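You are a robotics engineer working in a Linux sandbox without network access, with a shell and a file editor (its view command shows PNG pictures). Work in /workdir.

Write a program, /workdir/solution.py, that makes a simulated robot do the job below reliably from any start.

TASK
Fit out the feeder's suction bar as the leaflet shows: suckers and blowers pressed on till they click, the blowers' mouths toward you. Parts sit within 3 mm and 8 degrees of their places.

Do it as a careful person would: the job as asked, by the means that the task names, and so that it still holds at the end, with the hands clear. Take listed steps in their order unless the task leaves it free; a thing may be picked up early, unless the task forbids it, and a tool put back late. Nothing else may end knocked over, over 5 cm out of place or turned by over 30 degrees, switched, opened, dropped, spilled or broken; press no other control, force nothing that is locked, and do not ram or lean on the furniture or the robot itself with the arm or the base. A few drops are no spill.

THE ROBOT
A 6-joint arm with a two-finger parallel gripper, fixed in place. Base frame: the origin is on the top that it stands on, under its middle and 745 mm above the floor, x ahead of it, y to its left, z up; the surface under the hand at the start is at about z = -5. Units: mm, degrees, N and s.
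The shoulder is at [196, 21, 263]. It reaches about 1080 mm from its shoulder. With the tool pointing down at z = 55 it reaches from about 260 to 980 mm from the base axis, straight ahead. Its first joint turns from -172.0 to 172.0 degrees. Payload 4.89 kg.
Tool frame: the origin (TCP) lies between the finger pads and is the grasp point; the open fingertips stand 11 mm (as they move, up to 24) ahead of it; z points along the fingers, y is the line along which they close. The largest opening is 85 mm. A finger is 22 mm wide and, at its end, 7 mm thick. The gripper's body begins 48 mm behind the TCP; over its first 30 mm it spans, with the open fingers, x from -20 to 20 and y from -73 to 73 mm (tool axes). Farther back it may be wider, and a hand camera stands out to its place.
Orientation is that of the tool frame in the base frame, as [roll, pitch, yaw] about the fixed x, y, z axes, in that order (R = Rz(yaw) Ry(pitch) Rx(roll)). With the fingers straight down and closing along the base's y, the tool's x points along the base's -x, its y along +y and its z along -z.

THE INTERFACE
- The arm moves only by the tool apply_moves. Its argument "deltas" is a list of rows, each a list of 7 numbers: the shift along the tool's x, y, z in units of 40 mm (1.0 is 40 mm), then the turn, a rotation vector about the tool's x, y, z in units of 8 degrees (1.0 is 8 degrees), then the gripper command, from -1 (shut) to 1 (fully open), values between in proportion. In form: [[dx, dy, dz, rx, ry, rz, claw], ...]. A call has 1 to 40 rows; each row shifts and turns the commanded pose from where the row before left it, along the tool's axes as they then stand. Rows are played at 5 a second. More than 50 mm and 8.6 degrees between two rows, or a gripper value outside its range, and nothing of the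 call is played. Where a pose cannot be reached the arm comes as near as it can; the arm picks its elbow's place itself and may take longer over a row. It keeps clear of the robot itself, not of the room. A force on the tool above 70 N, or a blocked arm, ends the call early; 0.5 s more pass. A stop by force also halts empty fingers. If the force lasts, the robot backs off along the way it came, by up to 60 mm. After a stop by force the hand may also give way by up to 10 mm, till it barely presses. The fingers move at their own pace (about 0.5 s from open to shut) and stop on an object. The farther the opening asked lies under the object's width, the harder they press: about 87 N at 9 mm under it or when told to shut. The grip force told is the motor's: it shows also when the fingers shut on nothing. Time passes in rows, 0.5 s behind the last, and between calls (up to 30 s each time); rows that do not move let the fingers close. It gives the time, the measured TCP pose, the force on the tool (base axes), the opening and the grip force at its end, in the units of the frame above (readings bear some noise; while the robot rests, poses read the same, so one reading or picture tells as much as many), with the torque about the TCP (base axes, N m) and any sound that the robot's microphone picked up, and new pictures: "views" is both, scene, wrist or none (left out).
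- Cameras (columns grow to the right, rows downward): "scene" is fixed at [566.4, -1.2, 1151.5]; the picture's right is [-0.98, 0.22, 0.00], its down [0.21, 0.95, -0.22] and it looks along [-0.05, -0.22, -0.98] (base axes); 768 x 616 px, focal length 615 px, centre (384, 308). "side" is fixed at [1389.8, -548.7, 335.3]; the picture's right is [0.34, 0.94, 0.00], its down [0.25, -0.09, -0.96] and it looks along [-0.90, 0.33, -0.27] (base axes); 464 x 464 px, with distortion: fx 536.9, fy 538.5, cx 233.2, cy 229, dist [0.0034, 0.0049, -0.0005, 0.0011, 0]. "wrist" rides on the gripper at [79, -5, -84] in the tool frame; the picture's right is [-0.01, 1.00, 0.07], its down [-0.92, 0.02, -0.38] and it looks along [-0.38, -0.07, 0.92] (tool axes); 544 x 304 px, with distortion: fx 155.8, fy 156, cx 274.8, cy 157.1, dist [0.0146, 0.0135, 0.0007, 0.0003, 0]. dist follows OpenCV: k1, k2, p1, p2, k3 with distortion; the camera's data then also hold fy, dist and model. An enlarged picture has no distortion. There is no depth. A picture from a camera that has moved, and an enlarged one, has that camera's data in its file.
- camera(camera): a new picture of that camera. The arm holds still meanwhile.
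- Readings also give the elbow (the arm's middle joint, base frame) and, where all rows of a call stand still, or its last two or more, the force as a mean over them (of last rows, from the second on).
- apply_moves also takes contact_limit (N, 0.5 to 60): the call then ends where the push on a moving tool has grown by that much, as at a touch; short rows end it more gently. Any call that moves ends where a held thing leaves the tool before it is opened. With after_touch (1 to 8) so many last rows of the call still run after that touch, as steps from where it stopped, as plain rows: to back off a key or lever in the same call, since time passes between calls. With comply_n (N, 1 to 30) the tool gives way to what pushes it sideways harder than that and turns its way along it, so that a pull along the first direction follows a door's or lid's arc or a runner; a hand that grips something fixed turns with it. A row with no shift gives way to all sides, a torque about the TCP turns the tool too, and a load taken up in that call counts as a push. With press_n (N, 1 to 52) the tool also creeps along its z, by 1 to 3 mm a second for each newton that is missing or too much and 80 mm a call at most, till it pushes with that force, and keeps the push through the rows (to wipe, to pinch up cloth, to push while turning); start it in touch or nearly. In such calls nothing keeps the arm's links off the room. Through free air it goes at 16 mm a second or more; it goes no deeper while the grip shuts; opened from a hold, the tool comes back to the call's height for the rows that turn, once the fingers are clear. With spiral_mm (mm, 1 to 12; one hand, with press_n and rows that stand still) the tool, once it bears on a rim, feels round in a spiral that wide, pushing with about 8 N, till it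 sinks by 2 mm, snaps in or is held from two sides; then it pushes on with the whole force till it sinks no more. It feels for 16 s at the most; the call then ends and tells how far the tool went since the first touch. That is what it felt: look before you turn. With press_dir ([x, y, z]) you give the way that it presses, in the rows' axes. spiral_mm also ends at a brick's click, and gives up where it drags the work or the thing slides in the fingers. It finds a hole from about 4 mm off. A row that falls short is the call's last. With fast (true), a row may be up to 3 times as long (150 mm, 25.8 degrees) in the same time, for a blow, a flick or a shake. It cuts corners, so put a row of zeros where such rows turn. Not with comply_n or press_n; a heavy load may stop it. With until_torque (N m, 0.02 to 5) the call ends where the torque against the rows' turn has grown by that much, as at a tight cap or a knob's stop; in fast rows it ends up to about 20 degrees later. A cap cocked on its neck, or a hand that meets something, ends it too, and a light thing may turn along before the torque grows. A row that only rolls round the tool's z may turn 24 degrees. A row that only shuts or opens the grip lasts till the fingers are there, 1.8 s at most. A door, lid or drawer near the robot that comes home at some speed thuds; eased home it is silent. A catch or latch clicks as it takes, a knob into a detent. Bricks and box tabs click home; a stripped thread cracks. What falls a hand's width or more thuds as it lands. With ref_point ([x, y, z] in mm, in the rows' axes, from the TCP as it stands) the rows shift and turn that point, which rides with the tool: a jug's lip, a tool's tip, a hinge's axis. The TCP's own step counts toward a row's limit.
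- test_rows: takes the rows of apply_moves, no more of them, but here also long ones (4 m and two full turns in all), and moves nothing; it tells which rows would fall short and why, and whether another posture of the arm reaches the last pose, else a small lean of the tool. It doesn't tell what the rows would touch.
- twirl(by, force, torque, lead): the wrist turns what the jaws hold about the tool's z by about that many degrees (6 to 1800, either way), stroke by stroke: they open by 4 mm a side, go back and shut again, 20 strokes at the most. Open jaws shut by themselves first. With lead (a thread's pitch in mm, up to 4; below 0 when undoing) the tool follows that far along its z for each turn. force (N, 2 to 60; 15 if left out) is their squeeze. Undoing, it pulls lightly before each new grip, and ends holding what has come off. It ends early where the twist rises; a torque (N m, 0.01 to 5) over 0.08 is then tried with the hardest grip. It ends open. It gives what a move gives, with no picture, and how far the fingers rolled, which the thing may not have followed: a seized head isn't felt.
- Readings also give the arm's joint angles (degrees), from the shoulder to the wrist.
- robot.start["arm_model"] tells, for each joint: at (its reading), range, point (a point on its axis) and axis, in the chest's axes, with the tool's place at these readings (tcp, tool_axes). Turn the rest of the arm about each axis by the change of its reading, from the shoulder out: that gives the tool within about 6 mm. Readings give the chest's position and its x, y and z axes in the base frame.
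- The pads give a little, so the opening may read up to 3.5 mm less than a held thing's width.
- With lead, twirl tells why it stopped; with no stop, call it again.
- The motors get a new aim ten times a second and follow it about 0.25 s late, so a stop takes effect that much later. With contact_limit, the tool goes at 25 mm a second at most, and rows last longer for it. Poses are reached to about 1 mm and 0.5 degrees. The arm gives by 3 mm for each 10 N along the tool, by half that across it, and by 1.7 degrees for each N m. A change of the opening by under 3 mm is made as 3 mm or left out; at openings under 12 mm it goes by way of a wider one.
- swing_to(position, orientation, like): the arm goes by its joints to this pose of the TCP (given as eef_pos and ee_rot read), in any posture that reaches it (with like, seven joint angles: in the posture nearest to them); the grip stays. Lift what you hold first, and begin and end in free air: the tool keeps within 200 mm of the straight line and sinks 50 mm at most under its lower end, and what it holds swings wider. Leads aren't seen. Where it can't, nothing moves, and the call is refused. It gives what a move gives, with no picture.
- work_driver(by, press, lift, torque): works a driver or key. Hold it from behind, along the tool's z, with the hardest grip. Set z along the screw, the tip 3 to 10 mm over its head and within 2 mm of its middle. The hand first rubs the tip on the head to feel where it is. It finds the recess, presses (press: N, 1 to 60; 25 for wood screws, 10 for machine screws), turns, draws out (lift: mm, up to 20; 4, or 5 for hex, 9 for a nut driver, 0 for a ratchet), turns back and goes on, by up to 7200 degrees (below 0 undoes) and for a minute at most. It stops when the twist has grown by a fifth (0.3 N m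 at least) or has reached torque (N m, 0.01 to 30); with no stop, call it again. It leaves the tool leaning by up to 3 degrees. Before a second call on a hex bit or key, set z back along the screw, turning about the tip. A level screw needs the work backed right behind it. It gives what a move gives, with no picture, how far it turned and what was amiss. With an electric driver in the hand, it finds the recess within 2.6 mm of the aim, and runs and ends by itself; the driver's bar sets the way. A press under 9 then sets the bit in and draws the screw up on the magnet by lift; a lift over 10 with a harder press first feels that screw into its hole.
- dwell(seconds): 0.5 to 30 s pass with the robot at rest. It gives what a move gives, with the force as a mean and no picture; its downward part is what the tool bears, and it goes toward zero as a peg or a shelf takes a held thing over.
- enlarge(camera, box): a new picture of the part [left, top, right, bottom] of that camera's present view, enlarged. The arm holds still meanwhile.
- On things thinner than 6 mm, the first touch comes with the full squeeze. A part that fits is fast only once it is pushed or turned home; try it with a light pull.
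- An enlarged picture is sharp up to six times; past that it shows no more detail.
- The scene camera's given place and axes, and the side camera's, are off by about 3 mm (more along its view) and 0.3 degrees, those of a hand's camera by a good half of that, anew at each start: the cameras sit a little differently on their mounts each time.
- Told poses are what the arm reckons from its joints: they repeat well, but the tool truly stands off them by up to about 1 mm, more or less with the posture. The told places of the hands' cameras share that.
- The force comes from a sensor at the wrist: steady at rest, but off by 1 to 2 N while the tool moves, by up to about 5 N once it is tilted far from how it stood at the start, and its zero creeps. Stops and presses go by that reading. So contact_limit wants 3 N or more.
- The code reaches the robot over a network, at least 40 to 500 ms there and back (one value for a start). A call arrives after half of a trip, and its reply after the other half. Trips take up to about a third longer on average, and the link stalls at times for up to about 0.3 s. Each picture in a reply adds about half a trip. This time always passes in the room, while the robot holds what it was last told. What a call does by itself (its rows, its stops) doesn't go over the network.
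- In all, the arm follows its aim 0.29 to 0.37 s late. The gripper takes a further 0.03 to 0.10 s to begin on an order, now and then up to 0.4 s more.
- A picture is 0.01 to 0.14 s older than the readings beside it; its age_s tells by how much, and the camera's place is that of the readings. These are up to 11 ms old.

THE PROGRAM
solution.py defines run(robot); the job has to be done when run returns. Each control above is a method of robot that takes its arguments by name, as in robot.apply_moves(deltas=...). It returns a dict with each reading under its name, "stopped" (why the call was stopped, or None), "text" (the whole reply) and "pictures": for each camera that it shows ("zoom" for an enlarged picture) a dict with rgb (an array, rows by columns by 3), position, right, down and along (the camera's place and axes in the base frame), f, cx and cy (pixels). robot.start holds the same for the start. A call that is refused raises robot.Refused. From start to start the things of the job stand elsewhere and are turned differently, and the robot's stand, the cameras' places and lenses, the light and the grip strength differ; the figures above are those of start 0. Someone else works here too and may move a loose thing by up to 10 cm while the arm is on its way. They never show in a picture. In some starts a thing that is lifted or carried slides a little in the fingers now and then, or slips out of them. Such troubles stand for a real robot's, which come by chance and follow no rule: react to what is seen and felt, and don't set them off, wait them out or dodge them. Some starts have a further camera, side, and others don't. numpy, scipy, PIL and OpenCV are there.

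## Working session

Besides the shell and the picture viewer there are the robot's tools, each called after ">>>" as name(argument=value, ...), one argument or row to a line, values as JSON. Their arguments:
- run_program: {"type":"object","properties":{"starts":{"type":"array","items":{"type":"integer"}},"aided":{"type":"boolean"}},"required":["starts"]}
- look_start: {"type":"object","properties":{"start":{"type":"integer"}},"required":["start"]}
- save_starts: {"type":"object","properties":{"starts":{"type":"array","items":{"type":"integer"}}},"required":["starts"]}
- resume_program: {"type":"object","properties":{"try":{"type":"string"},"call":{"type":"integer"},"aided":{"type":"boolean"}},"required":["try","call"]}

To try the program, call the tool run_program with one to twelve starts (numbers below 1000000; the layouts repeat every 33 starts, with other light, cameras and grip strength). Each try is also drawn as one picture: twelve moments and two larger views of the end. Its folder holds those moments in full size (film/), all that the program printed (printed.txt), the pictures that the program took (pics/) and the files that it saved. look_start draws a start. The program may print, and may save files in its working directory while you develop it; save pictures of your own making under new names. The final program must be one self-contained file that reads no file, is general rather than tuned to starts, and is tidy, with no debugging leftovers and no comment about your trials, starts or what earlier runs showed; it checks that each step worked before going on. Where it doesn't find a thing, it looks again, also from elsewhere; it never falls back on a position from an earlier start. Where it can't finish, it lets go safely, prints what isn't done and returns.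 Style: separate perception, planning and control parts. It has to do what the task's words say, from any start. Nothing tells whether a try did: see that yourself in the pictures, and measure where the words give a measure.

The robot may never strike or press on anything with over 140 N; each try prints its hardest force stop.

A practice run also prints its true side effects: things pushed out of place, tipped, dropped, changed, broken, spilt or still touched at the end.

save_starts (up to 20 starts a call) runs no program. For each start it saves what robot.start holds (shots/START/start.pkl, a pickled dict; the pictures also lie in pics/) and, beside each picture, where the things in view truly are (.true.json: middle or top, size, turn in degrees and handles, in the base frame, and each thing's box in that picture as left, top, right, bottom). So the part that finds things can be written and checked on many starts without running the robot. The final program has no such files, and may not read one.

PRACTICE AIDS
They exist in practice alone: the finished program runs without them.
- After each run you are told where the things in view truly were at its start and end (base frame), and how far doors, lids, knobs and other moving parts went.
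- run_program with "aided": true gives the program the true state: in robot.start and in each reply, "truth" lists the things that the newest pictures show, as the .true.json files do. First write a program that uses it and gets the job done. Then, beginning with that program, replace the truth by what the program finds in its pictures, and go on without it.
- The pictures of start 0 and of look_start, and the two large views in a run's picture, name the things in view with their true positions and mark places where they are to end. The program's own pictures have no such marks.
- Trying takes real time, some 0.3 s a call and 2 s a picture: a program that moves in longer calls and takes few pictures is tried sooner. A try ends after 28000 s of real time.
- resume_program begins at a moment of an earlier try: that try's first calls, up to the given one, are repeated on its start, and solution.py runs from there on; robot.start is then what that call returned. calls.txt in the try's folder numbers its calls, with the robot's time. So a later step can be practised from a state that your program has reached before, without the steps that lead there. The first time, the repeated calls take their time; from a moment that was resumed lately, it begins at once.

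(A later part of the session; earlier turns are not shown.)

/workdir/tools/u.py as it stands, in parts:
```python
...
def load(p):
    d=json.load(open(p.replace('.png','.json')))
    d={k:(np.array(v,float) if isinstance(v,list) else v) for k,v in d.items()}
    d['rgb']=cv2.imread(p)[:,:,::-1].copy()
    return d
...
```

```bash
cd /workdir && cat src/26_parts.py src/30_world.py
```

```text
def ramp(values, low, high):
    return np.clip((values - low) / (high - low), 0, 1)


def colour_evidence(view, bench_colour):
    """For each part colour, how much each pixel looks like it, judged against the bench's colour."""
    rgb = cv2.GaussianBlur(view.rgb.astype(np.float32), (0, 0), 0.6)
    red, green, blue = np.moveaxis(np.log((rgb + 8) / np.float32(bench_colour + 8)), 2, 0)
    evidence = {"red": ramp(red - green, 0.6, 1.0), "blue": ramp(blue - red, 0.4, 0.8)}
    evidence["brass"] = (ramp(green - blue, 0.1, 0.45) * ramp(red - blue, 0.35, 0.7)
                         * (1 - cv2.dilate(evidence["red"], disc(3))))
    neutral = 1 - cv2.dilate(np.max(list(evidence.values()), 0), disc(2))
    xx, _, yy = view.gradients
    evidence["black"] = neutral * ramp(-(red + green + blue) / 3, 0.35, 0.65)
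    evidence["steel"] = neutral * ramp(np.sqrt(xx + yy), 0.03, 0.15)
    return evidence


class Overview:
    """A whole picture laid flat on the bench, in which spots of the parts' colours are sought."""
    CELL, REACH = 2.0, 760.0

    def __init__(self, view, bar):
        self.view, self.bar = view, bar
        run = np.arange(-self.REACH, self.REACH, self.CELL)
        self.spots = np.dstack([*np.meshgrid(run, run), np.zeros((len(run), len(run)))])
        self.spots += (*bar.centre[:2], bar.bench_level + 14)
        self.pixels = view.project(self.spots)
        weight = np.float32(bare_bench(view, bar))
        local_colour = ((cv2.blur(view.rgb * weight[..., None], (61, 61)) + 0.01 * view.bench_colour)
                        / (cv2.blur(weight, (61, 61))[..., None] + 0.01))
        self.evidence = colour_evidence(view, local_colour)
        in_picture = np.all((self.pixels > 0) & (self.pixels < view.size - 1), -1)
        self.on_bench = in_picture & (cv2.blur(sample(weight, self.pixels), (45, 45)) > 0.1)

    def sightings(self, kind, known, most=4):
        """Places that may hold a part of this kind besides the known ones, the likeliest first."""
        shapes = [box.corners(2) for box in self.bar.boxes] + [part.points for part in known]
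        unexplained = 1 - cv2.dilate(np.uint8(silhouette(self.view, shapes)), disc(2))
        evidence = sample(np.float32(self.evidence[kind.colour] * unexplained), self.pixels)
        radius = np.hypot(*np.mgrid[-25:26, -25:26]) * self.CELL
        middle, ring = radius < kind.spread, (radius > 1.4 * kind.spread + 8) & (radius < 1.4 * kind.spread + 18)
        response = cv2.filter2D(evidence, -1, middle / middle.sum() - 1.5 * ring / ring.sum()) * self.on_bench
        peaks = (response > 0.1) & (response == cv2.dilate(response, np.ones((21, 21))))
        spots = self.spots[peaks][np.argsort(-response[peaks])]
        return spots[self.view.shows(spots)][:most] if len(spots) else spots


def shown_contour(part, view, others):
    contour = part.contour_from(view.eye)
    return contour[view.shows(apply(part.frame, contour[:, :3]), others)]


def has_colour(view, part, others):
    """Whether the picture has the part's colour where the part is taken to be."""
    points = apply(part.frame, shown_contour(part, view, others)[:, :3])
    if len(points) < 12:
        return False
    pixels = view.project(points + 0.2 * (part.middle - points))
    shares = {colour: sample(image, pixels).mean()
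              for colour, image in colour_evidence(view, view.bench_colour).items()}
    shares["steel"] = 0.25
    return shares[part.kind.colour] > 0.5 * max(shares.values())


def fit_part(view, part, others, slides, turns, distort=np.eye(4)):
    """Fit a part to a view. It may slide and turn about its middle by some vectors, whose lengths
    tell how much is likely. Returns the part and the share of its contour that lies on edges."""
    freedom = np.array([[*way, 0, 0, 0] for way in slides] + [[0, 0, 0, *axis] for axis in turns], float)
    unscale = np.diag([1 / part.scale] * 3 + [1])

    def moved(values):
        step = values @ freedom
        return part.turned(step[3:]).moved(step[:3])

    def contour_in(frame, _):
        return shown_contour(part.at(np.linalg.solve(distort, frame) @ unscale), view, others)

    values, support = fit_contours([view], contour_in, lambda values, _: distort @ moved(values).frame,
                                   np.ones(len(freedom)), (2.5, 1.5, 1.0, 0.6))
    return moved(values), support


def best_guesses(view, guesses, others, shifts, count, distort=np.eye(4)):
    """The guesses at a part that agree best with a view, each moved by the best of some shifts."""
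    trials = []
    for guess in guesses:
        contour = shown_contour(guess, view, others)
        if len(contour) >= 30:
            offset, score = best_shift(view, distort @ guess.frame, contour, shifts, 0.9)
            trials.append((score, guess.moved(offset)))
    return [guess for _, guess in sorted(trials, key=lambda trial: -trial[0])[:count]]


def best_fit(view, fits, others, least_support):
    """The part from the best of some fits if both its edges and its colour are there, else None."""
    part, support = max(fits, key=lambda fit: fit[1], default=(None, 0.0))
    log('      fit', part and part.kind.colour, 'support %.2f' % support, part and (has_colour(view, part, others), part.middle, round(part.tilt)))  #DEV
    return part if support > least_support and has_colour(view, part, others) else None


def find_resting(view, kind, spot, bar, others):
    """The part of this kind that rests on the bench near a spot, in whichever way it lies."""
    foot, guesses = np.array([*spot[:2], bar.bench_level]), []
    for rest in resting_poses(kind):
        is_round = abs(rest[2, 2]) > 0.99 and not kind.has_mouth
        for yaw in range(0, 360, 360 if is_round else 12):
            guess = Part.resting(kind, rest, foot, yaw, bar.scale)
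            guesses.append(guess.moved((foot - guess.middle) * (1, 1, 0)))
    others = [other for other in others + bar.boxes if other.distance(spot) < 70]
    guesses = best_guesses(view, guesses, [], lattice((X, 14, 1.5), (Y, 14, 1.5)), 4)
    return best_fit(view, [fit_part(view, guess, others, (3 * X, 3 * Y), (10 * Z,)) for guess in guesses], others, 0.33)


def find_held(view, expected, hand, opening):
    """The part between the pads. It is where it is expected, unless the picture shows that it slid."""
    across, closing, ahead = hand[:3, :3].T
    squash = min((opening + 0.5) / expected.width, 1.0) if expected.kind.soft else 1.0
    distort = hand @ np.diag([1, squash, 1, 1]) @ inverse(hand)
    spin = (6 * expected.axis,) * expected.kind.has_mouth
    kept = fit_part(view, expected, [], (0.4 * across, closing, 0.2 * ahead), (0.3 * closing, *spin), distort)
    guesses = [expected.turned(closing * angle) for angle in range(-40, 41, 8)]
    guesses = best_guesses(view, guesses, [], lattice((across, 9, 1.5), (ahead, 9, 1.5)), 3, distort)
    slid = max((fit_part(view, guess, [], (5 * across, closing, 5 * ahead), (10 * closing, *spin), distort)
                for guess in [kept[0]] + guesses), key=lambda fit: fit[1])
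    for _n, _f in (('kept', kept), ('slid', slid)): log('      held', _n, (_f[0].middle - expected.middle) @ hand[:3, :3], 'ang %.1f sup %.2f' % (angle_between(_f[0].axis, expected.axis), _f[1]), 'squash %.2f' % squash)  #DEV
    stayed = abs((kept[0].middle - expected.middle) @ across) < 0.9 and kept[1] > 0.85 * slid[1]
    return best_fit(view, [kept if stayed else slid], [], 0.22)


def find_seated(view, kind, seat, bar, others):
    """The part of this kind that is on a seat, home or not."""
    home = Part(kind, bar.home(kind, seat), bar.scale)
    guesses = [home.turned(Z * angle) for angle in range(0, 360, 8 if kind.has_mouth else 360)]
    guesses = best_guesses(view, guesses, [], np.arange(-1, kind.travel)[:, None] * Z, 2)
    turns = (X, Y) + (10 * Z,) * kind.has_mouth
    return best_fit(view, [fit_part(view, guess, others, (0.3 * X, 0.3 * Y, 4 * Z), turns) for guess in guesses],
                    others, 0.3)


# ======================================================================================
# Planning
# ======================================================================================


class World:
    """What is known of the bench, and how much room it leaves the arm."""
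    BENCH, BAR, PARTS, THINGS, ROBOT = range(5)
    AMPLE = np.array([14.0, 14.0, 14.0, 35.0, 20.0])

    def __init__(self, kinematics, hand):
        self.kinematics, self.hand = kinematics, hand
        self.bar = None
        self.height_map = None
        self.loose = []      # parts on the bench
        self.seated = {}     # parts on the bar, by (kind, seat)

    def parts(self, but=None):
        return [part for part in (*self.loose, *self.seated.values()) if part is not but]

    def free_seats(self, kind):
        return [seat for seat in kind.seats if (kind, seat) not in self.seated]

    def missing(self, kind):
        return len(self.free_seats(kind)) - sum(part.kind is kind for part in self.loose)

    def gaps(self, pose, opening, held=None, ignore=None):
        """The room to spare toward the bench, the bar, the parts, other things and the robot itself.

        Below zero, the pose is too tight. A held part is given in tool axes.
        """
        joints = self.kinematics.joints(pose)
        if joints is None:
            return np.full(5, -100.0)
        balls = self.hand.balls(opening)
        hand = np.c_[apply(pose, balls[:, :3]), balls[:, 3] + 0.8 + 0.04 * (FINGER_REACH - balls[:, 2])]
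        if held is not None:
            hand = np.vstack([hand, np.c_[apply(pose, held.points), np.full(len(held.points), -1.0)]])
        links = self.kinematics.links(joints)
        upper, fore, *wrist = (link.balls() for link in links[1:])
        outer = np.vstack([hand, *wrist])
        gaps = self.AMPLE.copy()
        gaps[self.ROBOT] = min(gap(STAND + (links[0],), outer) - 8, gap(links[1:3], hand) - 8,
                               gap(links[1:2], wrist[-1]) - 8, gap(STAND[2:3], np.vstack([upper[6:], fore])) - 8)
        if self.bar is not None:
            low = outer[outer[:, 2] - outer[:, 3] < self.bar.centre[2] + 75]
            gaps[self.BENCH] = np.min(outer[:, 2] - outer[:, 3]) - self.bar.bench_level
            if len(low):
                middle = low[:, :3].mean(0)
                span = np.max(np.linalg.norm(low[:, :3] - middle, axis=1) + low[:, 3]) + 14
                gaps[self.BAR] = gap([box for box in self.bar.boxes if box.distance(middle) < span], low)
                gaps[self.PARTS] = gap([part for part in self.parts(ignore)
                                        if np.linalg.norm(part.middle - middle) < span + 35], low)
        if self.height_map is not None:
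            beyond_shoulder = np.linalg.norm(upper[:, :2] - self.kinematics.root[:2], axis=1) > 240
            arm = np.vstack([outer, fore, upper[beyond_shoulder]])
            # The map overstates low things most, so low down some overlap with it is borne.
            arm[:, 3] -= np.interp(arm[:, 2] - self.bar.bench_level, (20, 150), (22, 8))
            gaps[self.THINGS] = gap([self.height_map], arm)
        return np.minimum(gaps, self.AMPLE)

    def tightness(self, poses, opening, held=None, ignore=None):
        """A cost for how little room there is at some poses; infinite if one of them is too tight."""
        least = self.AMPLE
        for pose in poses:
            least = np.minimum(least, self.gaps(pose, opening, held, ignore))
            if least.min() < 0:
                return np.inf
        return (1 - least / self.AMPLE) ** 3 @ (0, 15, 20, 90, 50)

    def room_around(self, spot):
        """The distance from a spot on the bench to the nearest thing."""
        things = self.bar.boxes + self.parts() + [self.height_map, STAND_PLATE]
        return gap(things, np.array([[*spot[:2], self.bar.bench_level + 10, 0]]))


def gap(things, balls):
    """The least distance between some things and some balls."""
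    return min((np.min(thing.distance(balls[:, :3]) - balls[:, 3]) for thing in things), default=np.inf)


def backed_off(pose, distances):
    return [pose @ shift(-Z * distance) for distance in distances]


def raised(pose, heights):
    return [shift(Z * height) @ pose for height in heights]


def by_cost(candidates, further_cost):
    """Feasible choices with their costs, the cheapest first. Candidates are (cost, choice); the
    further cost, which takes time to work out, is asked for only as far as it matters."""
    queue = [(cost, order, False, choice) for order, (cost, choice) in enumerate(candidates)]
    heapq.heapify(queue)
    while queue and queue[0][0] < np.inf:
        cost, order, complete, choice = heapq.heappop(queue)
        if complete:
            yield cost, choice
        else:
            heapq.heappush(queue, (cost + further_cost(choice), order, True, choice))


def cheapest(candidates, further_cost):
    return next(by_cost(candidates, further_cost), (None, None))[1]


LOOKOUT_LEVEL = 400.0


def viewpoint(world, position, yaw, opening):
    """A free pose near a position, with the fingers down and the camera's side about toward yaw."""
    candidates = [(abs(twist) + 0.3 * abs(aside) + 0.3 * (nearest - 330) + 0.3 * up,
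                   hand_pose(world.kinematics.within_reach(position + np.cross(Z, unit(position)) * aside,
                                                           nearest, 760) + Z * up, yaw + twist))
                  for twist in (0, 20, -20) for aside in (0, 80, -80, 160, -160)
                  for nearest in (330, 400, 470) for up in (0, 40)]
    return cheapest(candidates, lambda pose: world.tightness([pose], opening))


def lookouts(world, frame, opening):
    """High poses round the origin of a frame, from which the wrist camera looks over the bench."""
    poses = [viewpoint(world, apply(frame, (x, y, 0)) * (1, 1, 0) + Z * LOOKOUT_LEVEL,
                       azimuth(frame[:3, 0]) + yaw, opening)
             for x, y, yaw in ((260, 0, 180), (0, 170, 90), (-260, 0, 0), (0, -170, -90))]
    return [pose for pose in poses if pose is not None]


def joint_path(kinematics, stations, step):
    """Poses along straight runs in joint space, no farther apart than one row of a move may go."""
    poses = []
    for a, b in zip(stations, stations[1:]):
        fine = [kinematics.pose(joints) for joints in np.linspace(a, b, 13)]
        rows = [max(np.linalg.norm(q[:3, 3] - p[:3, 3]) / step, np.linalg.norm(rotation_between(p, q)) / 7.5,
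                    np.abs(b - a).max() / 120) for p, q in zip(fine, fine[1:])]
        progress = np.r_[0, np.cumsum(rows)]
        shares = np.interp(np.linspace(0, progress[-1], int(np.ceil(progress[-1])) + 1), progress, np.linspace(0, 1, 13))
        poses += [kinematics.pose(a + (b - a) * share) for share in shares[1:]]
    return poses


def route(world, start, start_joints, goal, opening, held):
    """The lowest way from one pose to another that keeps clear of everything, or None."""
    kinematics = world.kinematics

    def over(pose, level, drawn_in):
        position = np.array([*pose[:2, 3], max(pose[2, 3], level)])
        if drawn_in:
            return hand_pose(kinematics.within_reach(position, 440, 740), azimuth(pose[:3, 1]) + 90)
        return shift(position - pose[:3, 3]) @ pose

    at_start = world.gaps(start, opening, held) if kinematics.joints(start) is not None else world.AMPLE
    wanted = np.minimum(at_start, world.gaps(goal, opening, held))
    best = (np.inf, None)
    for level, out, back in itertools.product((0, 110, 150, 200, 280, LOOKOUT_LEVEL), (False, True), (False, True)):
        stations = [kinematics.joints(pose) for pose in (over(start, level, out), over(goal, level, back), goal)]
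        if any(joints is None for joints in stations) or ((out or back) and level < 150):
            continue
        stations = [start_joints] + stations[np.abs(stations[0] - start_joints).max() < 1:]
        least = wanted
        for pose in joint_path(kinematics, stations, 16):
            least = np.minimum(least, world.gaps(pose, opening, held))
            if np.any(least < np.minimum(wanted, 6) - 2):
                break
        else:
            if np.max(wanted - least) < best[0] - 2:
                best = (np.max(wanted - least), joint_path(kinematics, stations, 40 if held is None else 30))
            if best[0] < 3:
                break
    return best[1]
```

```bash
cd /workdir && cat src/32_plans.py src/40_arm.py dev/common.py tools/ld.py tools/sv.py
```

```text
HOVER = 55.0
LEANS = (0, -10, 10, -20, 20, -30, 30, -37, 40, 50, 57)


@dataclass
class Grasp:
    part: Part
    pose: np.ndarray     # of the hand
    width: float         # of the part between the pads
    opening: float       # on the way to it

    @property
    def hover(self):
        return self.pose @ shift(-Z * HOVER)

    @cached_property
    def held(self):
        """The part in tool axes."""
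        return self.part.at(inverse(self.pose) @ self.part.pose)


@dataclass
class Placement:
    pose: np.ndarray     # of the part when it is let go
    opening: float       # to let go
    seat: Seat = None    # none on the bench
    short: float = 0.0   # of being home


def pad_contact(held):
    """The length of a part's widest band that lies between the pads."""
    z = np.arange(0.25, held.kind.height, 0.5)
    band = apply(held.frame, z[np.interp(z, *zip(*held.kind.outline)) >= held.kind.grip[1], None] * Z)
    return 0.5 * np.sum((np.abs(band[:, 0]) < FINGER_HALF_WIDTH - 1.5) & (band[:, 2] < FINGER_REACH - 0.5))


def clears_mouth(hand, grasp):
    fingers = hand.balls(grasp.opening)[:, :3]
    fingers = fingers[fingers[:, 2] > -20] - Z * np.array([0, 1.25, 2.5, 3.75, 10])[:, None, None]
    return not grasp.part.kind.has_mouth or grasp.held.mouth_distance(fingers).min() > 0.6


def hand_on(point, yaw, lean, side, depth, bench_level):
    """The hand with a point so deep between its fingertips, but no lower than the bench allows."""
    pose = hand_pose(point, yaw, lean) @ shift((side, 0, depth - FINGER_REACH))
    tips = apply(pose, [(FINGER_HALF_WIDTH, 0, FINGER_REACH), (-FINGER_HALF_WIDTH, 0, FINGER_REACH)])
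    return shift(Z * max(bench_level + (1.3 if lean else 2.5) - tips[:, 2].min(), 0)) @ pose


def grasp_candidates(world, part):
    """Grasps across a part's axis, with a cost for how awkward they are."""
    bench_level, along_bar = world.bar.bench_level, azimuth(world.bar.pose[:3, 0])
    if abs(part.axis[2]) > 0.9:
        holds = [(abs(lean) + 2 * abs(side) + 9 - depth, part,
                  hand_on(part.grip_point, along_bar + yaw, lean, side, depth, bench_level))
                 for yaw in range(0, 360, 15) for lean in LEANS for side, depth in ((0, 9), (5, 9), (-5, 9), (0, 2))]
    else:
        ends = [part] + [part.turned(unit(np.cross(part.axis, Z)) * 180)] * part.kind.reversible
        holds = [(abs(abs(lean) - 30) / 2 + abs(along - 8 * part.kind.has_mouth) / 2, end,
                  hand_on(end.grip_point + end.axis * along, azimuth(end.axis) + yaw, lean, 0, 8, bench_level))
                 for end in ends for yaw in (0, 180) for lean in LEANS
                 for along in (range(-2, 9) if part.kind.has_mouth else (0, 3, 6))]
    for cost, end, pose in holds:
        for spare, more in ((7, 0),) if part.kind.has_mouth else ((12, 0), (5, 8)):
            yield cost + more, Grasp(end, pose, part.width, part.width + spare)


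def endwise_candidates(world, part):
    """Grasps of a lying part by its two ends. They only serve to bring it into the open."""
    low, high = part.kind.outline[0][0], part.kind.height
    middle, length = apply(part.frame, Z * (low + high) / 2), (high - low) * part.scale
    if abs(part.axis[2]) < 0.1:
        for yaw, lean, side in itertools.product((90, -90), LEANS, (0, 5, -5)):
            pose = hand_on(middle, azimuth(part.axis) + yaw, lean, side, 8, world.bar.bench_level)
            yield 30 + abs(lean) + abs(side), Grasp(part, pose, length, length + 8)


def grasp_cost(world, grasp):
    if world.kinematics.joints(grasp.pose) is None:
        return np.inf
    if pad_contact(grasp.held) < 5 or not clears_mouth(world.hand, grasp):
        return np.inf
    cost = world.tightness(backed_off(grasp.pose, (0, 12, 30, HOVER)), grasp.opening, ignore=grasp.part)
    return cost


# ======================================================================================
# Control
# ======================================================================================


class Setback(Exception):
    """A step did not work out."""


class Arm:
    """Moves the hand and keeps the latest readings."""
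    SHIFT_UNIT, TURN_UNIT, MOST_ROWS = 40.0, 8.0, 40

    def __init__(self, robot):
        self.robot = robot
        self.kinematics = Kinematics(robot.start)
        self.asked_opening = FULL_OPENING
        self.clicks = 0
        self._read(robot.start)
        picture = robot.start["pictures"]["wrist"]
        camera = shift(picture["position"])
        camera[:3, :3] = View(picture).axes
        self.hand = Hand(inverse(self.pose) @ camera)

    def _read(self, reply):
        self.pose = shift(reply["eef_pos"])
        self.pose[:3, :3] = Rotation.from_euler("xyz", reply["ee_rot"], degrees=True).as_matrix()
        self.position = self.pose[:3, 3]
        self.joints = np.array(reply["joint angles"], float)[Kinematics.MOVING]
        self.force = np.array(reply.get("mean force", reply["wrist_force"]), float)
        self.opening, self.stopped = reply["opening"], reply["stopped"]
        sounds = [line for line in reply["text"].splitlines() if line.startswith("heard")]
        self.clicks += any(word in line for line in sounds for word in ("snap", "click"))

    def follow(self, poses, rest=0, **options):
        """Go through these poses, then rest for some rows. Returns whether nothing stopped the arm."""
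        rows = [np.r_[apply(inverse(a), b[:3, 3]) / self.SHIFT_UNIT, rotation_between(a, b) / self.TURN_UNIT]
                for a, b in zip([self.pose] + poses, poses)] + [np.zeros(6)] * rest
        rows = np.c_[rows, np.full(len(rows), 2 * self.asked_opening / FULL_OPENING - 1)].tolist()
        for first in range(0, len(rows), self.MOST_ROWS):
            self._read(self.robot.apply_moves(deltas=rows[first:first + self.MOST_ROWS], **options))
            if self.stopped:
                return False
        return True

    def line(self, goal, step=25.0, **options):
        return self.follow(line_of_poses(self.pose, goal, step), **options)

    def nudge(self, way, step=25.0, **options):
        return self.line(shift(way) @ self.pose, step, **options)

    def settle(self, goal, tolerance=0.3):
        """Take out what the joints' friction leaves between the hand and a nearby goal."""
        for _ in range(4):
            if np.linalg.norm(goal[:3, 3] - self.position) < tolerance:
                break
            if not self.line(goal):
                return False
        return True

    def rest(self):
        """Stand still for a moment; returns the mean force."""
        self.follow([], rest=3)
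        return self.force

    def set_opening(self, opening):
        opening = float(np.clip(opening, 0, FULL_OPENING))
        if opening != self.asked_opening:
            self.asked_opening = opening
            self.follow([], rest=3)

    def is_holding(self, part):
        """Whether the fingers stand on a rigid part. Soft rubber lets them shut as far as asked."""
        return part.kind.soft or abs(self.opening - part.width) < 3


class Cameras:
    """Takes pictures and applies the corrections found for the cameras' places."""

    def __init__(self, robot, arm):
        self.robot, self.arm = robot, arm
        self.offsets = {"scene": np.zeros(3), "wrist": np.zeros(3)}

    def _view(self, camera, picture):
        blockers = Hand.blockers(self.arm.pose, self.arm.opening)
        if camera == "scene":
            blockers += self.arm.kinematics.links(self.arm.joints)
            blockers.append(Capsule(apply(self.arm.pose, -Z * 120), apply(self.arm.pose, self.arm.hand.eye), 50))
        return View(picture, self.offsets[camera], blockers)

    def present(self, camera):
        """The camera's geometry as it stands now, without a new picture."""
        picture = dict(self.robot.start["pictures"][camera])
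        if camera == "wrist":
            pose = self.arm.pose @ self.arm.hand.camera_pose
            picture.update(zip(("right", "down", "along", "position"), pose[:3].T))
        return self._view(camera, picture)

    def look(self, camera):
        return self._view(camera, self.robot.camera(camera=camera)["pictures"][camera])

    def zoom(self, camera, point, radius):
        """An enlarged view that takes in a radius around a point, as far as the camera sees it."""
        view = self.present(camera)
        half = view.size * min(radius * view.pixels_per_mm(point) / view.size.min(), 0.5)
        middle = np.clip(view.project(point) + 0.5, half, view.size - half)
        reply = self.robot.enlarge(camera=camera, box=np.r_[middle - half, middle + half].tolist())
        return self._view(camera, reply["pictures"]["zoom"])


import pickle, time
np.set_printoptions(precision=2,suppress=True,linewidth=190)
def patch(robot):
    p=robot.start.setdefault('pictures',{})
    if 'wrist' not in p or 'scene' not in p:
        for c in('scene','wrist'):
            r=robot.camera(camera=c); p[c]=r['pictures'][c]
        if 'eef_pos' not in robot.start:
            r=robot.dwell(seconds=0.5)
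            robot.start.update({k:v for k,v in r.items() if k!='pictures'})
import glob,sys,time,pickle
sys.path.insert(0,'/workdir/tools')
from u import load,rect
from mont import mont
for _f in sorted(glob.glob('/workdir/src/*.py')): exec(compile(open(_f).read(),_f,'exec'))
np.set_printoptions(precision=2,suppress=True,linewidth=170)
def draw(view,pts,up=2,col=(0,255,0),im=None,gain=1.0):
    if im is None: im=cv2.resize(np.clip(view.rgb[:,:,::-1]*gain,0,255).astype(np.uint8),None,fx=up,fy=up,interpolation=cv2.INTER_CUBIC)
    for u,v in (view.project(pts)+.5)*up-.5:
        if 0<=u<im.shape[1]-1 and 0<=v<im.shape[0]-1: im[int(round(v)),int(round(u))]=col
    return im
def survey_views(d):
    fs=sorted(glob.glob(d+'/pics/*scene.png'))[2:]+sorted(glob.glob(d+'/pics/*wrist.png'))[1:]
    return [View(load(f)) for f in fs]
def survey_bar(d):
    D=pickle.load(open(d+'/data.pkl','rb')); p,s=D['bar']; return Bar(p,s)
STARTS=[0,1,2,4,5,6,7,10,12,16]
import json
def truth(i):
    T={}
    for f in glob.glob(f'/workdir/shots/{i}/pics/*.true.json'):
        for t in json.load(open(f))['things']: T[(t['name'],tuple(t['centre']))]=t
    return list(T.values())
def show_map(hm,i=None,up=2):
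    im=cv2.applyColorMap(np.clip(hm.heights/330*255,0,255).astype(np.uint8),cv2.COLORMAP_TURBO); im=cv2.resize(im,None,fx=up,fy=up,interpolation=cv2.INTER_NEAREST)
    px=lambda p:tuple(int(v) for v in (((np.array(p[:2])-hm.origin[:2])/10+.5)*up)[::-1])
    cv2.circle(im,px((60,0)),int(22*up),(255,255,255),1)
    for t in truth(i):
        if t['foot_top_z'][1]>50: cv2.putText(im,'%d'%(t['foot_top_z'][1]),px(t['centre']),0,0.4,(255,255,255))
        else: cv2.circle(im,px(t['centre']),1,(255,255,255),-1)
    return im
def survey_views(d):
    D=pickle.load(open(d+'/data.pkl','rb')); i=int(d.split('start')[1]); k=Kinematics(pickle.load(open(f'/workdir/shots/{i}/start.pkl','rb')))
    vs=[]
    for f,(p,q,o) in zip(sorted(glob.glob(d+'/pics/*scene.png'))[2:],D['log']): vs.append(View(load(f),blockers=Hand.blockers(p,o)+k.links(q)+[Capsule(apply(p,-Z*120),apply(p,(79,0,-84)),50)]))
    for f,(p,q,o) in zip(sorted(glob.glob(d+'/pics/*wrist.png'))[1:],D['log']): vs.append(View(load(f),blockers=Hand.blockers(p,o)))
    return vs
```

```bash
cd /workdir && cat dev/e3.py | head -120; echo ------; cat dev/e4.py; echo -----; cat dev/e5.py; cat tools/u.py; ls shots/0 shots/0/pics; python3 -c "
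import json;d=json.load(open('shots/0/pics/000_scene.true.json'));print(d.keys())
for t in d['things']: print({k:v for k,v in t.items()})"
```

```text
def near(r,P):
    for t in r.get('truth',[]):
        if np.linalg.norm(np.array(t['centre'][:2])-P[:2])<30: print('     ',t)
def run(robot):
    a=A(robot)
    H=np.array([465.2,-251.9,40.8])
    a.go([471,-204,303]); a.go([471,-104,140],down(81),g=25)
    t=np.radians(261);pin=np.array([np.cos(t),np.sin(t),0]);side=np.array([np.cos(np.radians(-9)),np.sin(np.radians(-9)),0])
    B=np.array([471,-104,2.9])+side*7.8+pin*9.8   # body bottom
    a.go([*B[:2],75]); a.zoom('wrist',B-10*pin,35); a.go([*(B-45*pin+40*side)[:2],60]); a.zoom('wrist',B-10*pin,35);a.go([*(B+45*pin-40*side)[:2],60]); a.zoom('wrist',B-10*pin,35)
    R=down(81,-30)
    c1=B-pin*(24.6-1-10.4);c1[2]=-5+0.5
    p=c1-R@[11,0,24]
    a.go(p+[0,0,80],R); a.go(p-R[:,2]*30); a.go(p,step=4,contact_limit=5,tag='down'); a.zoom('wrist',B-10*pin,30); a.zoom('side',B,45)
    a.go(g=9,rest=2,tag='grip'); a.zoom('wrist',B-10*pin,30)
    off=R.T@(B-p)
    a.go(p+[0,0,100]); near(a.zoom('wrist',B-10*pin+[0,0,100],30),B)
    R2=down(81,60)
    p2=H-R2@off
    a.go(p2+[0,0,80],R2); print(a.last['joint angles'])
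    a.go(p2+[0,0,22],rest=1);near(a.zoom('wrist',H+[0,0,30],35),H);a.zoom('side',H+[0,0,20],45)
    a.go(p2,step=2,contact_limit=4,tag='insert');near(a.zoom('side',H+[0,0,20],45),H)
    a.go(g=24,rest=2);near(a.zoom('side',H+[0,0,20],45),H)
    a.go(a.cp-R2[:,2]*45,step=10); a.go(a.cp+[0,0,60])
    a.go(H+[0,0,110],down(171));a.go(H+[0,0,75]);near(a.zoom('wrist',H+[0,0,20],35),H)
    a.go(H+[0,0,41],step=4,contact_limit=5,tag='down');a.go(g=9,rest=2,tag='grip');near(a.zoom('wrist',H+[0,0,20],35),H)
    a.go(R=down(91.3),tag='twist');near(a.zoom('wrist',H+[0,0,20],35),H)
    for k in range(14):
        r=a.go(a.cp-[0,0,1],rest=2,tag='step')
    a.go([*a.cp[:2],a.p[2]+3],rest=2,tag='pull');a.go([*a.cp[:2],a.p[2]],rest=2,tag='pull')
    near(a.zoom('side',H+[0,0,20],45),H)
    a.go(R=down(95),rest=2,tag='twist');near(a.zoom('wrist',H+[0,0,20],35),H)
    a.go(R=down(101),rest=2,tag='twist');near(a.zoom('wrist',H+[0,0,20],35),H)
    a.go(g=24); a.go(H+[0,0,90]);near(a.zoom('wrist',H+[0,0,20],35),H)
------
import pickle
np.set_printoptions(precision=2,suppress=True,linewidth=170)
def jmove(arm,goal):
    k=arm.kinematics; q1=k.joints(goal)
    if q1 is None: print('unreachable'); return False
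    q0=arm.joints
    for n in range(1,200):
        ps=[k.pose(q0+(q1-q0)*t/n) for t in range(1,n+1)]; ps[-1]=goal
        if all(np.linalg.norm(a[:3,3]-b[:3,3])<45 and np.linalg.norm(rotation_between(a,b))<8.2 for a,b in zip([arm.pose]+ps,ps)): break
    ok=arm.follow(ps)
    print('moved',arm.position,arm.position-goal[:3,3],rotation_between(arm.pose,goal),arm.joints,arm.stopped, 'minz',min(p[2,3] for p in ps))
    return ok
def run(robot):
    arm=Arm(robot); cam=Cameras(robot,arm); k=arm.kinematics
    arm.asked_opening=30
    arm.nudge(Z*(400-arm.position[2]),40)
    v=cam.look('scene'); A=v.on_level(v.centre,ROUGH_BENCH_LEVEL)
    def station(p):
        p=k.within_reach(np.array([p[0],p[1],400.]),380,720)
        return hand_pose(p,azimuth(k.root-p))
    bar,sup=outline_bar(v,spot_bar(v,A)[1]); print('scene',bar.centre,bar.scale,sup)
    jmove(arm,station(A))
    log=[]
    def both():
        vs=cam.look('scene'),cam.look('wrist'); log.append((arm.pose,arm.joints,arm.opening)); return vs
    _,w=both()
    c,b=spot_bar(w,A); z=cam.zoom('wrist',b.centre,180); b2,sup2=outline_bar(z,b); print('wrist',c,b2.centre,b2.scale,sup2)
    if sup<0.6: bar=b2
    for x,y in((280,0),(0,200),(-280,0),(0,-200)):
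        jmove(arm,station(apply(bar.pose,(x,y,0)))); both()
    jmove(arm,station(bar.centre))
    by=azimuth(bar.pose[:3,0]); cal=[]
    for x,yaw in((-80,90),(80,90),(80,-90),(-80,-90)):
        for d in(0,15,-15):
            g=hand_pose(apply(bar.pose,(x,0,115)),by+yaw+d)
            if k.joints(g) is not None: break
        jmove(arm,g); cam.zoom('wrist',bar.centre,95); cal.append((arm.pose,arm.joints,arm.opening))
    arm.asked_opening=0
    g=arm.pose.copy(); g[:3,3]=bar.centre+Z*115; arm.line(g)
    g[:3,3]=bar.centre+Z*48; arm.line(g); f0=arm.rest()
    arm.nudge(-Z*45,1.5,contact_limit=4); print('touch',arm.position,arm.force-f0,arm.stopped, arm.opening)
    for i in range(3):
        arm.nudge(-Z*1.0,rest=3); print('   ',arm.position,arm.force-f0)
    top=arm.position[2]-24
    arm.nudge(Z*90)
    pickle.dump(dict(log=log,cal=cal,bar=(bar.pose,bar.scale),top=top),open('data.pkl','wb'))
-----
def run(robot):
    patch(robot)
    arm=Arm(robot); k=arm.kinematics; arm.asked_opening=0
    def say(t,f0=0): print(t,arm.position,'F',arm.force-f0,'q',arm.joints[1:3],(arm.stopped or '')[:75])
    arm.nudge(Z*2,rest=3); say('up')
    for i in range(2):
        arm.follow([shift(X*0.3*(j%2))@arm.pose for j in range(1,11)],rest=10); say('air')
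    arm.nudge(Z*40)
    C=np.array([328.,74,38]); ex=turn(Z*138.7)[:3,0]
    for x,lean in((-50,0),(0,12),(0,5),(0,0)):
        tip=C+ex*x
        g=hand_pose(tip+Z*55,48.7,-lean)@shift(-Z*24)
        print('--',x,lean,k.joints(g),np.linalg.norm((tip-k.root)[:2]))
        arm.line(g); arm.nudge(-Z*44); f0=arm.rest()
        arm.nudge(-Z*25,1.0,contact_limit=4); say('touch',f0)
        for i in range(5):
            ok=arm.nudge(-Z*1.0,rest=3,contact_limit=14); say('  ',f0)
            if not ok: break
        arm.nudge(Z*60)
import json, cv2, numpy as np
np.set_printoptions(precision=2,suppress=True,linewidth=160)
def load(p):
    d=json.load(open(p.replace('.png','.json')))
    d={k:(np.array(v,float) if isinstance(v,list) else v) for k,v in d.items()}
    d['rgb']=cv2.imread(p)[:,:,::-1].copy()
    return d
def ray(c,u,v):
    d=c['right']*(u-c['cx'])/c['f']+c['down']*(v-c['cy'])/c.get('fy',c['f'])+c['along']
    return c['position'],d/np.linalg.norm(d)
def tri(rays):
    A=np.zeros((3,3));b=np.zeros(3)
    for o,d in rays:
        M=np.eye(3)-np.outer(d,d);A+=M;b+=M@o
    return np.linalg.solve(A,b)
def plane(c,u,v,z):
    o,d=ray(c,u,v);return o+d*(z-o[2])/d[2]
def proj(c,X):
    R=np.c_[c['right'],c['down'],c['along']]
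    d=(X-c['position'])@R
    return np.stack([c['cx']-.5+c['f']*d[...,0]/d[...,2],c['cy']-.5+c['f']*d[...,1]/d[...,2]],-1)
def rect(c,o,ex,ey,xr,yr,ppm,grid=5,gain=1):
    xs=np.arange(xr[0],xr[1],1/ppm);ys=np.arange(yr[1],yr[0],-1/ppm)
    X=np.array(o)+xs[None,:,None]*np.array(ex)+ys[:,None,None]*np.array(ey)
    uv=proj(c,X).astype(np.float32)
    im=cv2.remap(np.ascontiguousarray(c['rgb'][:,:,::-1]),uv,None,cv2.INTER_CUBIC)
    im=np.clip(im*float(gain),0,255).astype(np.uint8)
    ov=im.copy()
    for x in range(int(np.ceil(xr[0]/grid))*grid,int(xr[1]),grid):
        u=int(round((x-xr[0])*ppm));cv2.line(ov,(u,0),(u,9999),(0,255,255),1)
    for y in range(int(np.ceil(yr[0]/grid))*grid,int(yr[1]),grid):
        v=int(round((yr[1]-y)*ppm));cv2.line(ov,(0,v),(9999,v),(0,255,255),1)
    im=cv2.addWeighted(im,.8,ov,.2,0)
    for x in range(int(np.ceil(xr[0]/grid))*grid,int(xr[1]),grid): cv2.putText(im,str(x),(int((x-xr[0])*ppm)+1,10),0,.35,(255,255,255))
    for y in range(int(np.ceil(yr[0]/grid))*grid,int(yr[1]),grid): cv2.putText(im,str(y),(0,int((yr[1]-y)*ppm)-1),0,.35,(255,255,255))
    return im
shots/0:
pics
start.pkl

shots/0/pics:
000_scene.json
000_scene.png
000_scene.true.json
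000_side.json
000_side.png
000_side.true.json
000_wrist.json
000_wrist.png
000_wrist.true.json
dict_keys(['time_s', 'things'])
{'name': 'long brass sleeve', 'centre': [531.0, -80.0, 8.0], 'size': [22.0, 22.0, 26.0], 'yaw': -132.0, 'tilt': 0, 'foot_top_z': [-5.0, 21.0], 'box': [391, 394, 403, 407]}
{'name': 'short steel sleeve', 'centre': [798.0, -338.0, 3.0], 'size': [18.0, 18.0, 16.0], 'yaw': -162.0, 'tilt': 0, 'foot_top_z': [-5.0, 11.0], 'box': [226, 293, 237, 304]}
{'name': 'long brass sleeve', 'centre': [112.0, -311.0, 8.0], 'size': [22.0, 22.0, 26.0], 'yaw': 65.0, 'tilt': 0, 'foot_top_z': [-5.0, 21.0], 'box': [573, 230, 588, 245]}
{'name': 'short steel sleeve', 'centre': [934.0, -396.0, 3.0], 'size': [18.0, 18.0, 16.0], 'yaw': -165.0, 'tilt': 0, 'foot_top_z': [-5.0, 11.0], 'box': [151, 280, 163, 290]}
{'name': 'big black sucker', 'centre': [629.0, -336.0, 6.0], 'size': [35.0, 35.0, 22.0], 'yaw': -65.0, 'tilt': 0, 'foot_top_z': [-5.0, 17.0], 'box': [308, 270, 327, 290]}
{'name': 'small blue sucker', 'centre': [488.0, -339.0, 6.0], 'size': [28.0, 28.0, 22.0], 'yaw': 119.0, 'tilt': 0, 'foot_top_z': [-5.0, 17.0], 'box': [382, 256, 396, 271]}
{'name': 'red blower', 'centre': [541.0, -192.0, 4.0], 'size': [22.0, 32.0, 47.0], 'yaw': -31.0, 'tilt': 90, 'foot_top_z': [-9.0, 17.0], 'box': [367, 330, 385, 358]}
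{'name': 'big black sucker', 'centre': [336.0, -355.0, 6.0], 'size': [35.0, 35.0, 22.0], 'yaw': 108.0, 'tilt': 0, 'foot_top_z': [-5.0, 17.0], 'box': [455, 230, 473, 249]}
{'name': 'small blue sucker', 'centre': [366.0, -296.0, 6.0], 'size': [28.0, 28.0, 22.0], 'yaw': -114.0, 'tilt': 0, 'foot_top_z': [-5.0, 17.0], 'box': [449, 263, 464, 278]}
{'name': 'red blower', 'centre': [471.0, -104.0, 4.0], 'size': [22.0, 32.0, 47.0], 'yaw': -9.0, 'tilt': 90, 'foot_top_z': [-9.0, 17.0], 'box': [417, 369, 436, 395]}
{'name': 'drilled block', 'centre': [261.0, -407.0, 4.0], 'size': [98.0, 39.0, 18.0], 'yaw': 148.0, 'tilt': 0, 'foot_top_z': [-5.0, 13.0], 'box': [467, 191, 521, 226]}
{'name': 'feeder spares pack', 'centre': [77.0, -571.0, 25.0], 'size': [161.0, 116.0, 60.0], 'yaw': -179.0, 'tilt': 0, 'foot_top_z': [-5.0, 55.0], 'box': [517, 77, 615, 152]}
```

View /workdir/start0/pics/000_scene.png

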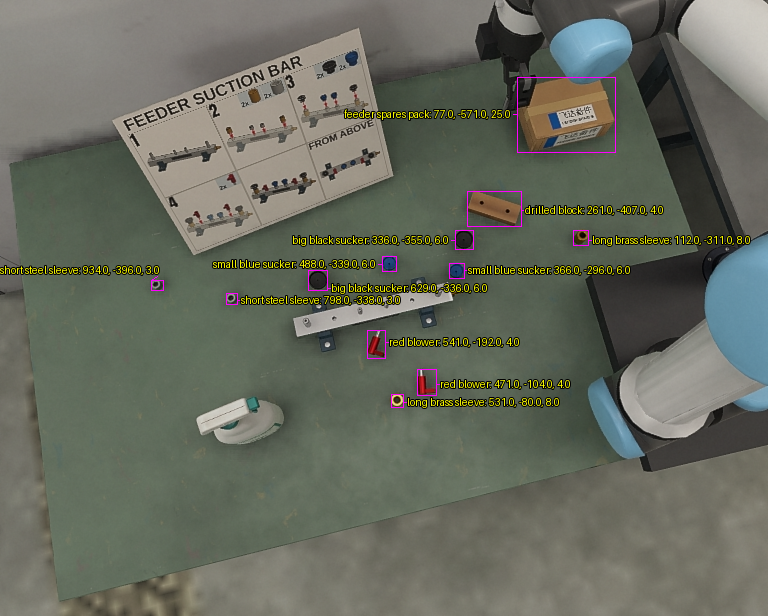

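```bash
cd /workdir && cat dev/e2.py; ls runs/003_start0 runs/004_start0; grep -v "^      {" runs/003_start0/printed.txt | cut -c1-170 | sed -n 1,70p; python3 -c "
import pickle;d=pickle.load(open('shots/0/start.pkl','rb'));print(d['arm_model']['range'], d.keys())"; nproc
```

```text
def near(r,P):
    for t in r.get('truth',[]):
        if np.linalg.norm(np.array(t['centre'][:2])-P[:2])<25: print('     ',t)
def run(robot):
    a=A(robot)
    a.go([530,-250,303]); a.go([530,-250,140],down(90))
    def pick(x,y,w,z=21,sq=4):
        a.go([x,y,140],g=w+20); a.go([x,y,65]); a.zoom('wrist',[x,y,5],30); a.go([x,y,z]); a.go(g=w-sq,rest=2,tag='grip'); a.go([x,y,140]); a.zoom('wrist',[x,y,128],30)
    S=np.array([661.8,-247.2,75]);I=np.array([563.4,-249.6,65]);H=np.array([612.6,-248.6,39])
    for (x,y,w),P in (((531,-80,22),S),((798,-338,18),I)):
        pick(x,y,w); a.go([*P[:2],140]); a.go(P+[0,0,31]); near(a.zoom('wrist',P,35),P)
        a.go([*P[:2],60],step=3,contact_limit=5,tag='insert'); near(a.zoom('side',P,50),P)
        a.go(g=w+12); a.go([*P[:2],140])
    for (x,y,w),P in (((629,-336,35),S),((488,-339,28),I)):
        pick(x,y,w,24,5); a.go([*P[:2],140]); a.go(P+[0,0,33]); near(a.zoom('wrist',P,35),P)
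        a.go(P+[0,0,12],step=1.5,contact_limit=4,tag='touch'); near(a.zoom('side',P,50),P)
        for k in range(16):
            r=a.go(a.cp-[0,0,1],rest=2,tag='step')
            if r['wrist_force'][2]>42: break
        near(a.zoom('side',P,50),P)
        a.go([*a.cp[:2],a.p[2]+2],rest=2,tag='pull')
        a.go(g=w+12); a.go([*P[:2],140]);near(a.zoom('side',P,50),P)
    # blower
    t=np.radians(81);ax=np.array([np.cos(t),np.sin(t),0])
    B=np.array([471,-104,3.])+ax*0
    R=down(261,45); p=B-R[:,2]*16+[0,0,0]
    a.go([471,-104,140],down(261),g=30); a.go([471,-104,70]); a.zoom('wrist',B,35)
    a.go([471,-104,100],R)
runs/003_start0:
calls.txt
film
film.png
pics
printed.txt
solution.py

runs/004_start0:
calls.txt
film
film.png
pics
printed.txt
solution.py
 t 2.8 p [ 530.2 -249.9  303.2] err [0.2 0.1 0.2] [0. 0. 0.] F [0.0, -0.1, 0.2] M [0.01, 0.0, 0.0] op 85.2 0.0 None ["joints allow a turn about the tool's z of: [210.0, -
 t 4.8 p [ 700.3 -299.6  119.8] err [ 0.3  0.4 -0.2] [-0.   0.1 -0. ] F [-0.2, -0.2, -0.3] M [0.01, -0.04, 0.01] op 85.2 0.0 None ["joints allow a turn about the tool's z
{'stopped': None, 't': 4.8, 'eef_pos': [700.3, -299.6, 119.8], 'ee_rot': [-180.0, -0.1, 180.0], 'wrist_force': [-0.2, -0.2, -0.3], 'moment': [0.01, -0.04, 0.01], 'opening
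 t 8.4 p [ 700.1 -299.7  119.6] err [ 0.1  0.3 -0.4] [ 0.1 -0.1  0. ] F [0.0, -0.1, 0.2] M [-0.01, 0.02, 0.01] op 85.2 0.0 None ["joints allow a turn about the tool's z o
 t 11.4 p [ 700.1 -299.6  120.1] err [0.1 0.4 0.1] [-0.  -0.1 -0.3] F [0.2, -0.2, 0.4] M [0.02, 0.05, 0.01] op 85.2 0.1 None ["joints allow a turn about the tool's z of: 
g85 t 12.6 p [ 700.1 -299.6  120.1] err [0.1 0.4 0.1] [-0.  -0.1 -0.2] F [0.2, 0.1, 0.5] M [-0.01, 0.04, 0.01] op 85.2 0.1 None ['mean force: [0.17, -0.06, 0.6]', "joints
g50 t 14.1 p [ 700.1 -299.6  120.1] err [0.1 0.4 0.1] [-0.  -0.1 -0.2] F [0.1, -0.1, 0.7] M [0.0, 0.02, 0.01] op 49.9 0.1 None ['mean force: [0.13, -0.09, 0.57]', "joints
g30 t 16.0 p [ 700.1 -299.6  120.1] err [0.1 0.4 0.1] [-0.  -0.1 -0.2] F [0.1, -0.1, 0.6] M [0.01, 0.02, 0.01] op 30.1 0.0 None ['mean force: [0.05, -0.06, 0.59]', "joint
g15 t 17.5 p [ 700.1 -299.6  120.1] err [0.1 0.4 0.1] [-0.  -0.1 -0.2] F [-0.1, 0.0, 0.5] M [-0.01, 0.0, 0.0] op 15.2 0.0 None ['mean force: [0.04, -0.08, 0.6]', "joints 
g0 t 19.0 p [ 700.1 -299.6  120.1] err [0.1 0.4 0.1] [-0.  -0.1 -0.2] F [0.1, -0.3, 0.5] M [0.04, 0.02, 0.0] op 0.0 66.5 None ['mean force: [0.03, -0.11, 0.61]', "joints 
 t 20.4 p [ 700.5 -300.    35.4] err [0.5 0.  0.4] [-0.  -0.1 -0.2] F [-0.4, -0.1, 0.6] M [0.01, -0.04, 0.02] op 0.0 66.5 None ["joints allow a turn about the tool's z of
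touch t 25.0 p [ 700.5 -299.9   19.1] err [ 0.5  0.1 14.1] [-0.  -0.1 -0.2] F [0.3, -0.1, 0.8] M [-0.02, 0.06, 0.01] op 0.0 66.0 stopped in row 20: the force on the tool 
{'stopped': "stopped in row 20: the force on the tool changed by as much as was asked; the commanded pose now lies on the row's line, as far along as the tool got", 't': 
rest t 26.2 p [ 700.5 -299.9   19.1] err [0. 0. 0.] [0. 0. 0.] F [0.1, 0.4, 0.5] M [-0.04, 0.02, 0.01] op 0.0 66.7 None ['mean force: [0.03, 0.25, 0.49]', "joints allow a
{'stopped': None, 't': 26.2, 'eef_pos': [700.5, -299.9, 19.1], 'ee_rot': [180.0, 0.1, 160.2], 'wrist_force': [0.1, 0.4, 0.5], 'mean force': [0.03, 0.25, 0.49], 'moment': 
 t 27.1 p [ 699.1 -300.6   34.7] err [-0.9 -0.6 -0.3] [0. 0. 0.] F [0.0, 0.0, -0.1] M [0.0, 0.01, 0.0] op 0.0 67.1 None ["joints allow a turn about the tool's z of: [190.
 t 28.2 p [ 699.1 -300.6   34.7] err [-0.9 -0.6 -0.3] [0. 0. 0.] F [0.1, 0.3, -0.1] M [-0.04, 0.02, 0.0] op 30.1 0.3 None ['mean force: [0.12, 0.15, -0.03]', "joints allo
touch30 t 32.6 p [ 699.5 -300.6   19.1] err [-0.5 -0.6 14.1] [0. 0. 0.] F [0.2, 0.3, 0.8] M [-0.04, 0.0, 0.02] op 30.1 0.1 stopped in row 19: the force on the tool change
 t 33.5 p [ 700.4 -299.4   34.6] err [ 0.4  0.6 -0.4] [0. 0. 0.] F [-0.1, 0.3, 0.2] M [-0.06, -0.02, -0.01] op 30.1 0.0 None ["joints allow a turn about the tool's z of: 
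 t 34.5 p [ 700.3 -299.5   34.6] err [ 0.3  0.5 -0.4] [0. 0. 0.] F [-0.2, 0.2, 0.0] M [-0.03, -0.02, -0.01] op 49.9 0.1 None ['mean force: [-0.07, 0.31, 0.07]', "joints a
touch50 t 36.2 p [ 700.1 -299.8   16.5] err [ 0.1  0.2 11.5] [0. 0. 0.] F [0.1, -0.1, 1.1] M [0.0, 0.0, 0.0] op 49.9 0.1 stopped in row 6: the force on the tool changed b
 t 37.4 p [ 699.9 -299.6  129.4] err [-0.1  0.4 -0.6] [-0.  -0.1  0. ] F [0.1, 0.3, 0.0] M [-0.05, 0.02, -0.01] op 84.9 0.0 None ["joints allow a turn about the tool's z 
look t 39.2 p [ 530.1 -249.6  119.7] err [ 0.1  0.4 -0.3] [-0.2  0.1  0.3] F [0.5, -0.3, -0.2] M [0.06, 0.06, 0.0] op 84.9 0.0 None ["joints allow a turn about the tool's
[-42.6, 21.9, 0.0, 117.0, 138.6, 89.9, -42.3]
look t 42.5 p [ 530.2 -249.6  119.4] err [ 0.2  0.4 -0.6] [0.2 0.2 0.1] F [0.2, -0.2, 0.3] M [0.03, 0.03, 0.0] op 84.9 0.0 None ["joints allow a turn about the tool's z o
[-42.5, 21.9, 0.0, 116.9, 138.6, 90.0, 47.5]
look t 45.7 p [ 530.2 -249.5  119.9] err [ 0.2  0.5 -0.1] [ 0.3 -0.2  0.3] F [0.2, 0.4, -0.1] M [-0.05, 0.03, 0.01] op 84.9 0.3 None ["joints allow a turn about the tool'
[-42.6, 21.9, 0.0, 116.9, 138.5, 89.9, 137.7]
look t 49.0 p [ 530.2 -249.6  119.6] err [ 0.2  0.4 -0.4] [ 0.2 -0.1  0. ] F [0.4, 0.1, 0.1] M [-0.02, 0.05, 0.0] op 84.9 0.0 None ["joints allow a turn about the tool's 
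[-42.5, 21.9, 0.0, 117.1, 138.9, 90.1, 47.5]
look t 52.3 p [ 530.4 -249.6  119.4] err [ 0.4  0.4 -0.6] [ 0.1 -0.1 -0.1] F [-0.2, 0.2, -0.4] M [-0.05, -0.02, 0.0] op 84.9 0.1 None ["joints allow a turn about the tool
[-42.6, 21.8, 0.0, 117.3, 139.2, 90.0, -42.7]
look t 55.5 p [ 530.5 -249.4  119.8] err [ 0.5  0.6 -0.2] [ 0.  -0.2  0.2] F [-0.1, 0.2, 0.1] M [-0.03, -0.02, 0.01] op 84.9 0.1 None ["joints allow a turn about the tool
[-42.6, 21.8, 0.0, 117.1, 138.8, 89.9, -132.4]
 t 57.2 p [531.6 -79.5 119.8] err [ 0.6  0.5 -0.2] [0.  0.  0.2] F [-0.2, 0.3, 0.0] M [-0.02, -0.03, 0.01] op 84.9 0.0 None ["joints allow a turn about the tool's z of: [
 t 58.3 p [531.8 -79.5  59.9] err [ 0.8  0.5 -0.1] [ 0.  -0.2  0.2] F [0.0, -0.1, 0.1] M [0.0, 0.0, 0.02] op 84.9 0.0 None ["joints allow a turn about the tool's z of: [2
 t 59.8 p [531.3 -79.6  19.8] err [ 0.3  0.4 -0.2] [ 0.  -0.2  0.2] F [0.0, -0.4, 0.2] M [0.04, 0.0, 0.02] op 45.0 0.1 None ["joints allow a turn about the tool's z of: [
grip t 61.3 p [531.3 -79.6  19.9] err [ 0.3  0.4 -0.1] [ 0.  -0.2  0.2] F [-0.2, -0.1, 0.4] M [0.0, -0.03, 0.01] op 21.1 20.4 None ['mean force: [-0.09, -0.31, 0.29]', "j
 t 62.6 p [531.  -79.3 130.2] err [0.  0.7 0.2] [ 0.  -0.2  0.2] F [-0.1, 0.1, -0.9] M [-0.01, -0.03, -0.01] op 21.1 20.0 None ["joints allow a turn about the tool's z of
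 t 64.4 p [ 654.4 -247.6  129.7] err [-0.3 -0.1 -0.3] [-0.2 -0.3  0.2] F [0.1, 0.3, -0.7] M [-0.05, 0.04, 0.01] op 21.1 20.9 None ["joints allow a turn about the tool's z
 t 65.4 p [ 655.  -248.1  104.6] err [ 0.3 -0.6 -0.4] [ 0.  -0.2  0.2] F [-0.1, 0.4, -0.3] M [-0.09, 0.0, 0.01] op 21.1 20.7 None ["joints allow a turn about the tool's z
    {'name': 'long brass sleeve', 'centre': [655.0, -249.0, 93.0], 'size': [22.0, 22.0, 26.0], 'yaw': -132.0, 'tilt': 0, 'foot_top_z': [80.0, 106.0]}
    {'name': 'long brass sleeve', 'centre': [112.0, -311.0, 8.0], 'size': [22.0, 22.0, 26.0], 'yaw': 65.0, 'tilt': 0, 'foot_top_z': [-5.0, 21.0]}
insert t 67.2 p [ 655.3 -247.4   99.7] err [ 0.6  0.1 39.7] [ 0.  -0.2  0.2] F [-0.1, 0.0, 0.0] M [-0.02, -0.01, 0.0] op 21.1 20.7 stopped in row 5: the force on the tool
    {'name': 'long brass sleeve', 'centre': [655.0, -248.0, 88.0], 'size': [22.0, 22.0, 26.0], 'yaw': -132.0, 'tilt': 0, 'foot_top_z': [75.0, 101.0]}
    {'name': 'long brass sleeve', 'centre': [112.0, -311.0, 8.0], 'size': [22.0, 22.0, 26.0], 'yaw': 65.0, 'tilt': 0, 'foot_top_z': [-5.0, 21.0]}
[[-170.0, 170.0], [-95.0, 112.0], [0.0, 0.0], [2.0, 164.0], [-66.0, 273.0], [-170.0, 170.0], [-175.0, 175.0]] dict_keys(['stopped', 'text', 't', 'eef_pos', 'ee_rot', 'wrist_force', 'moment', 'opening', 'gripper_force', 'joint angles', 'elbow', 'chest position', 'chest axes', 'pictures', 'arm_model'])
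2
```

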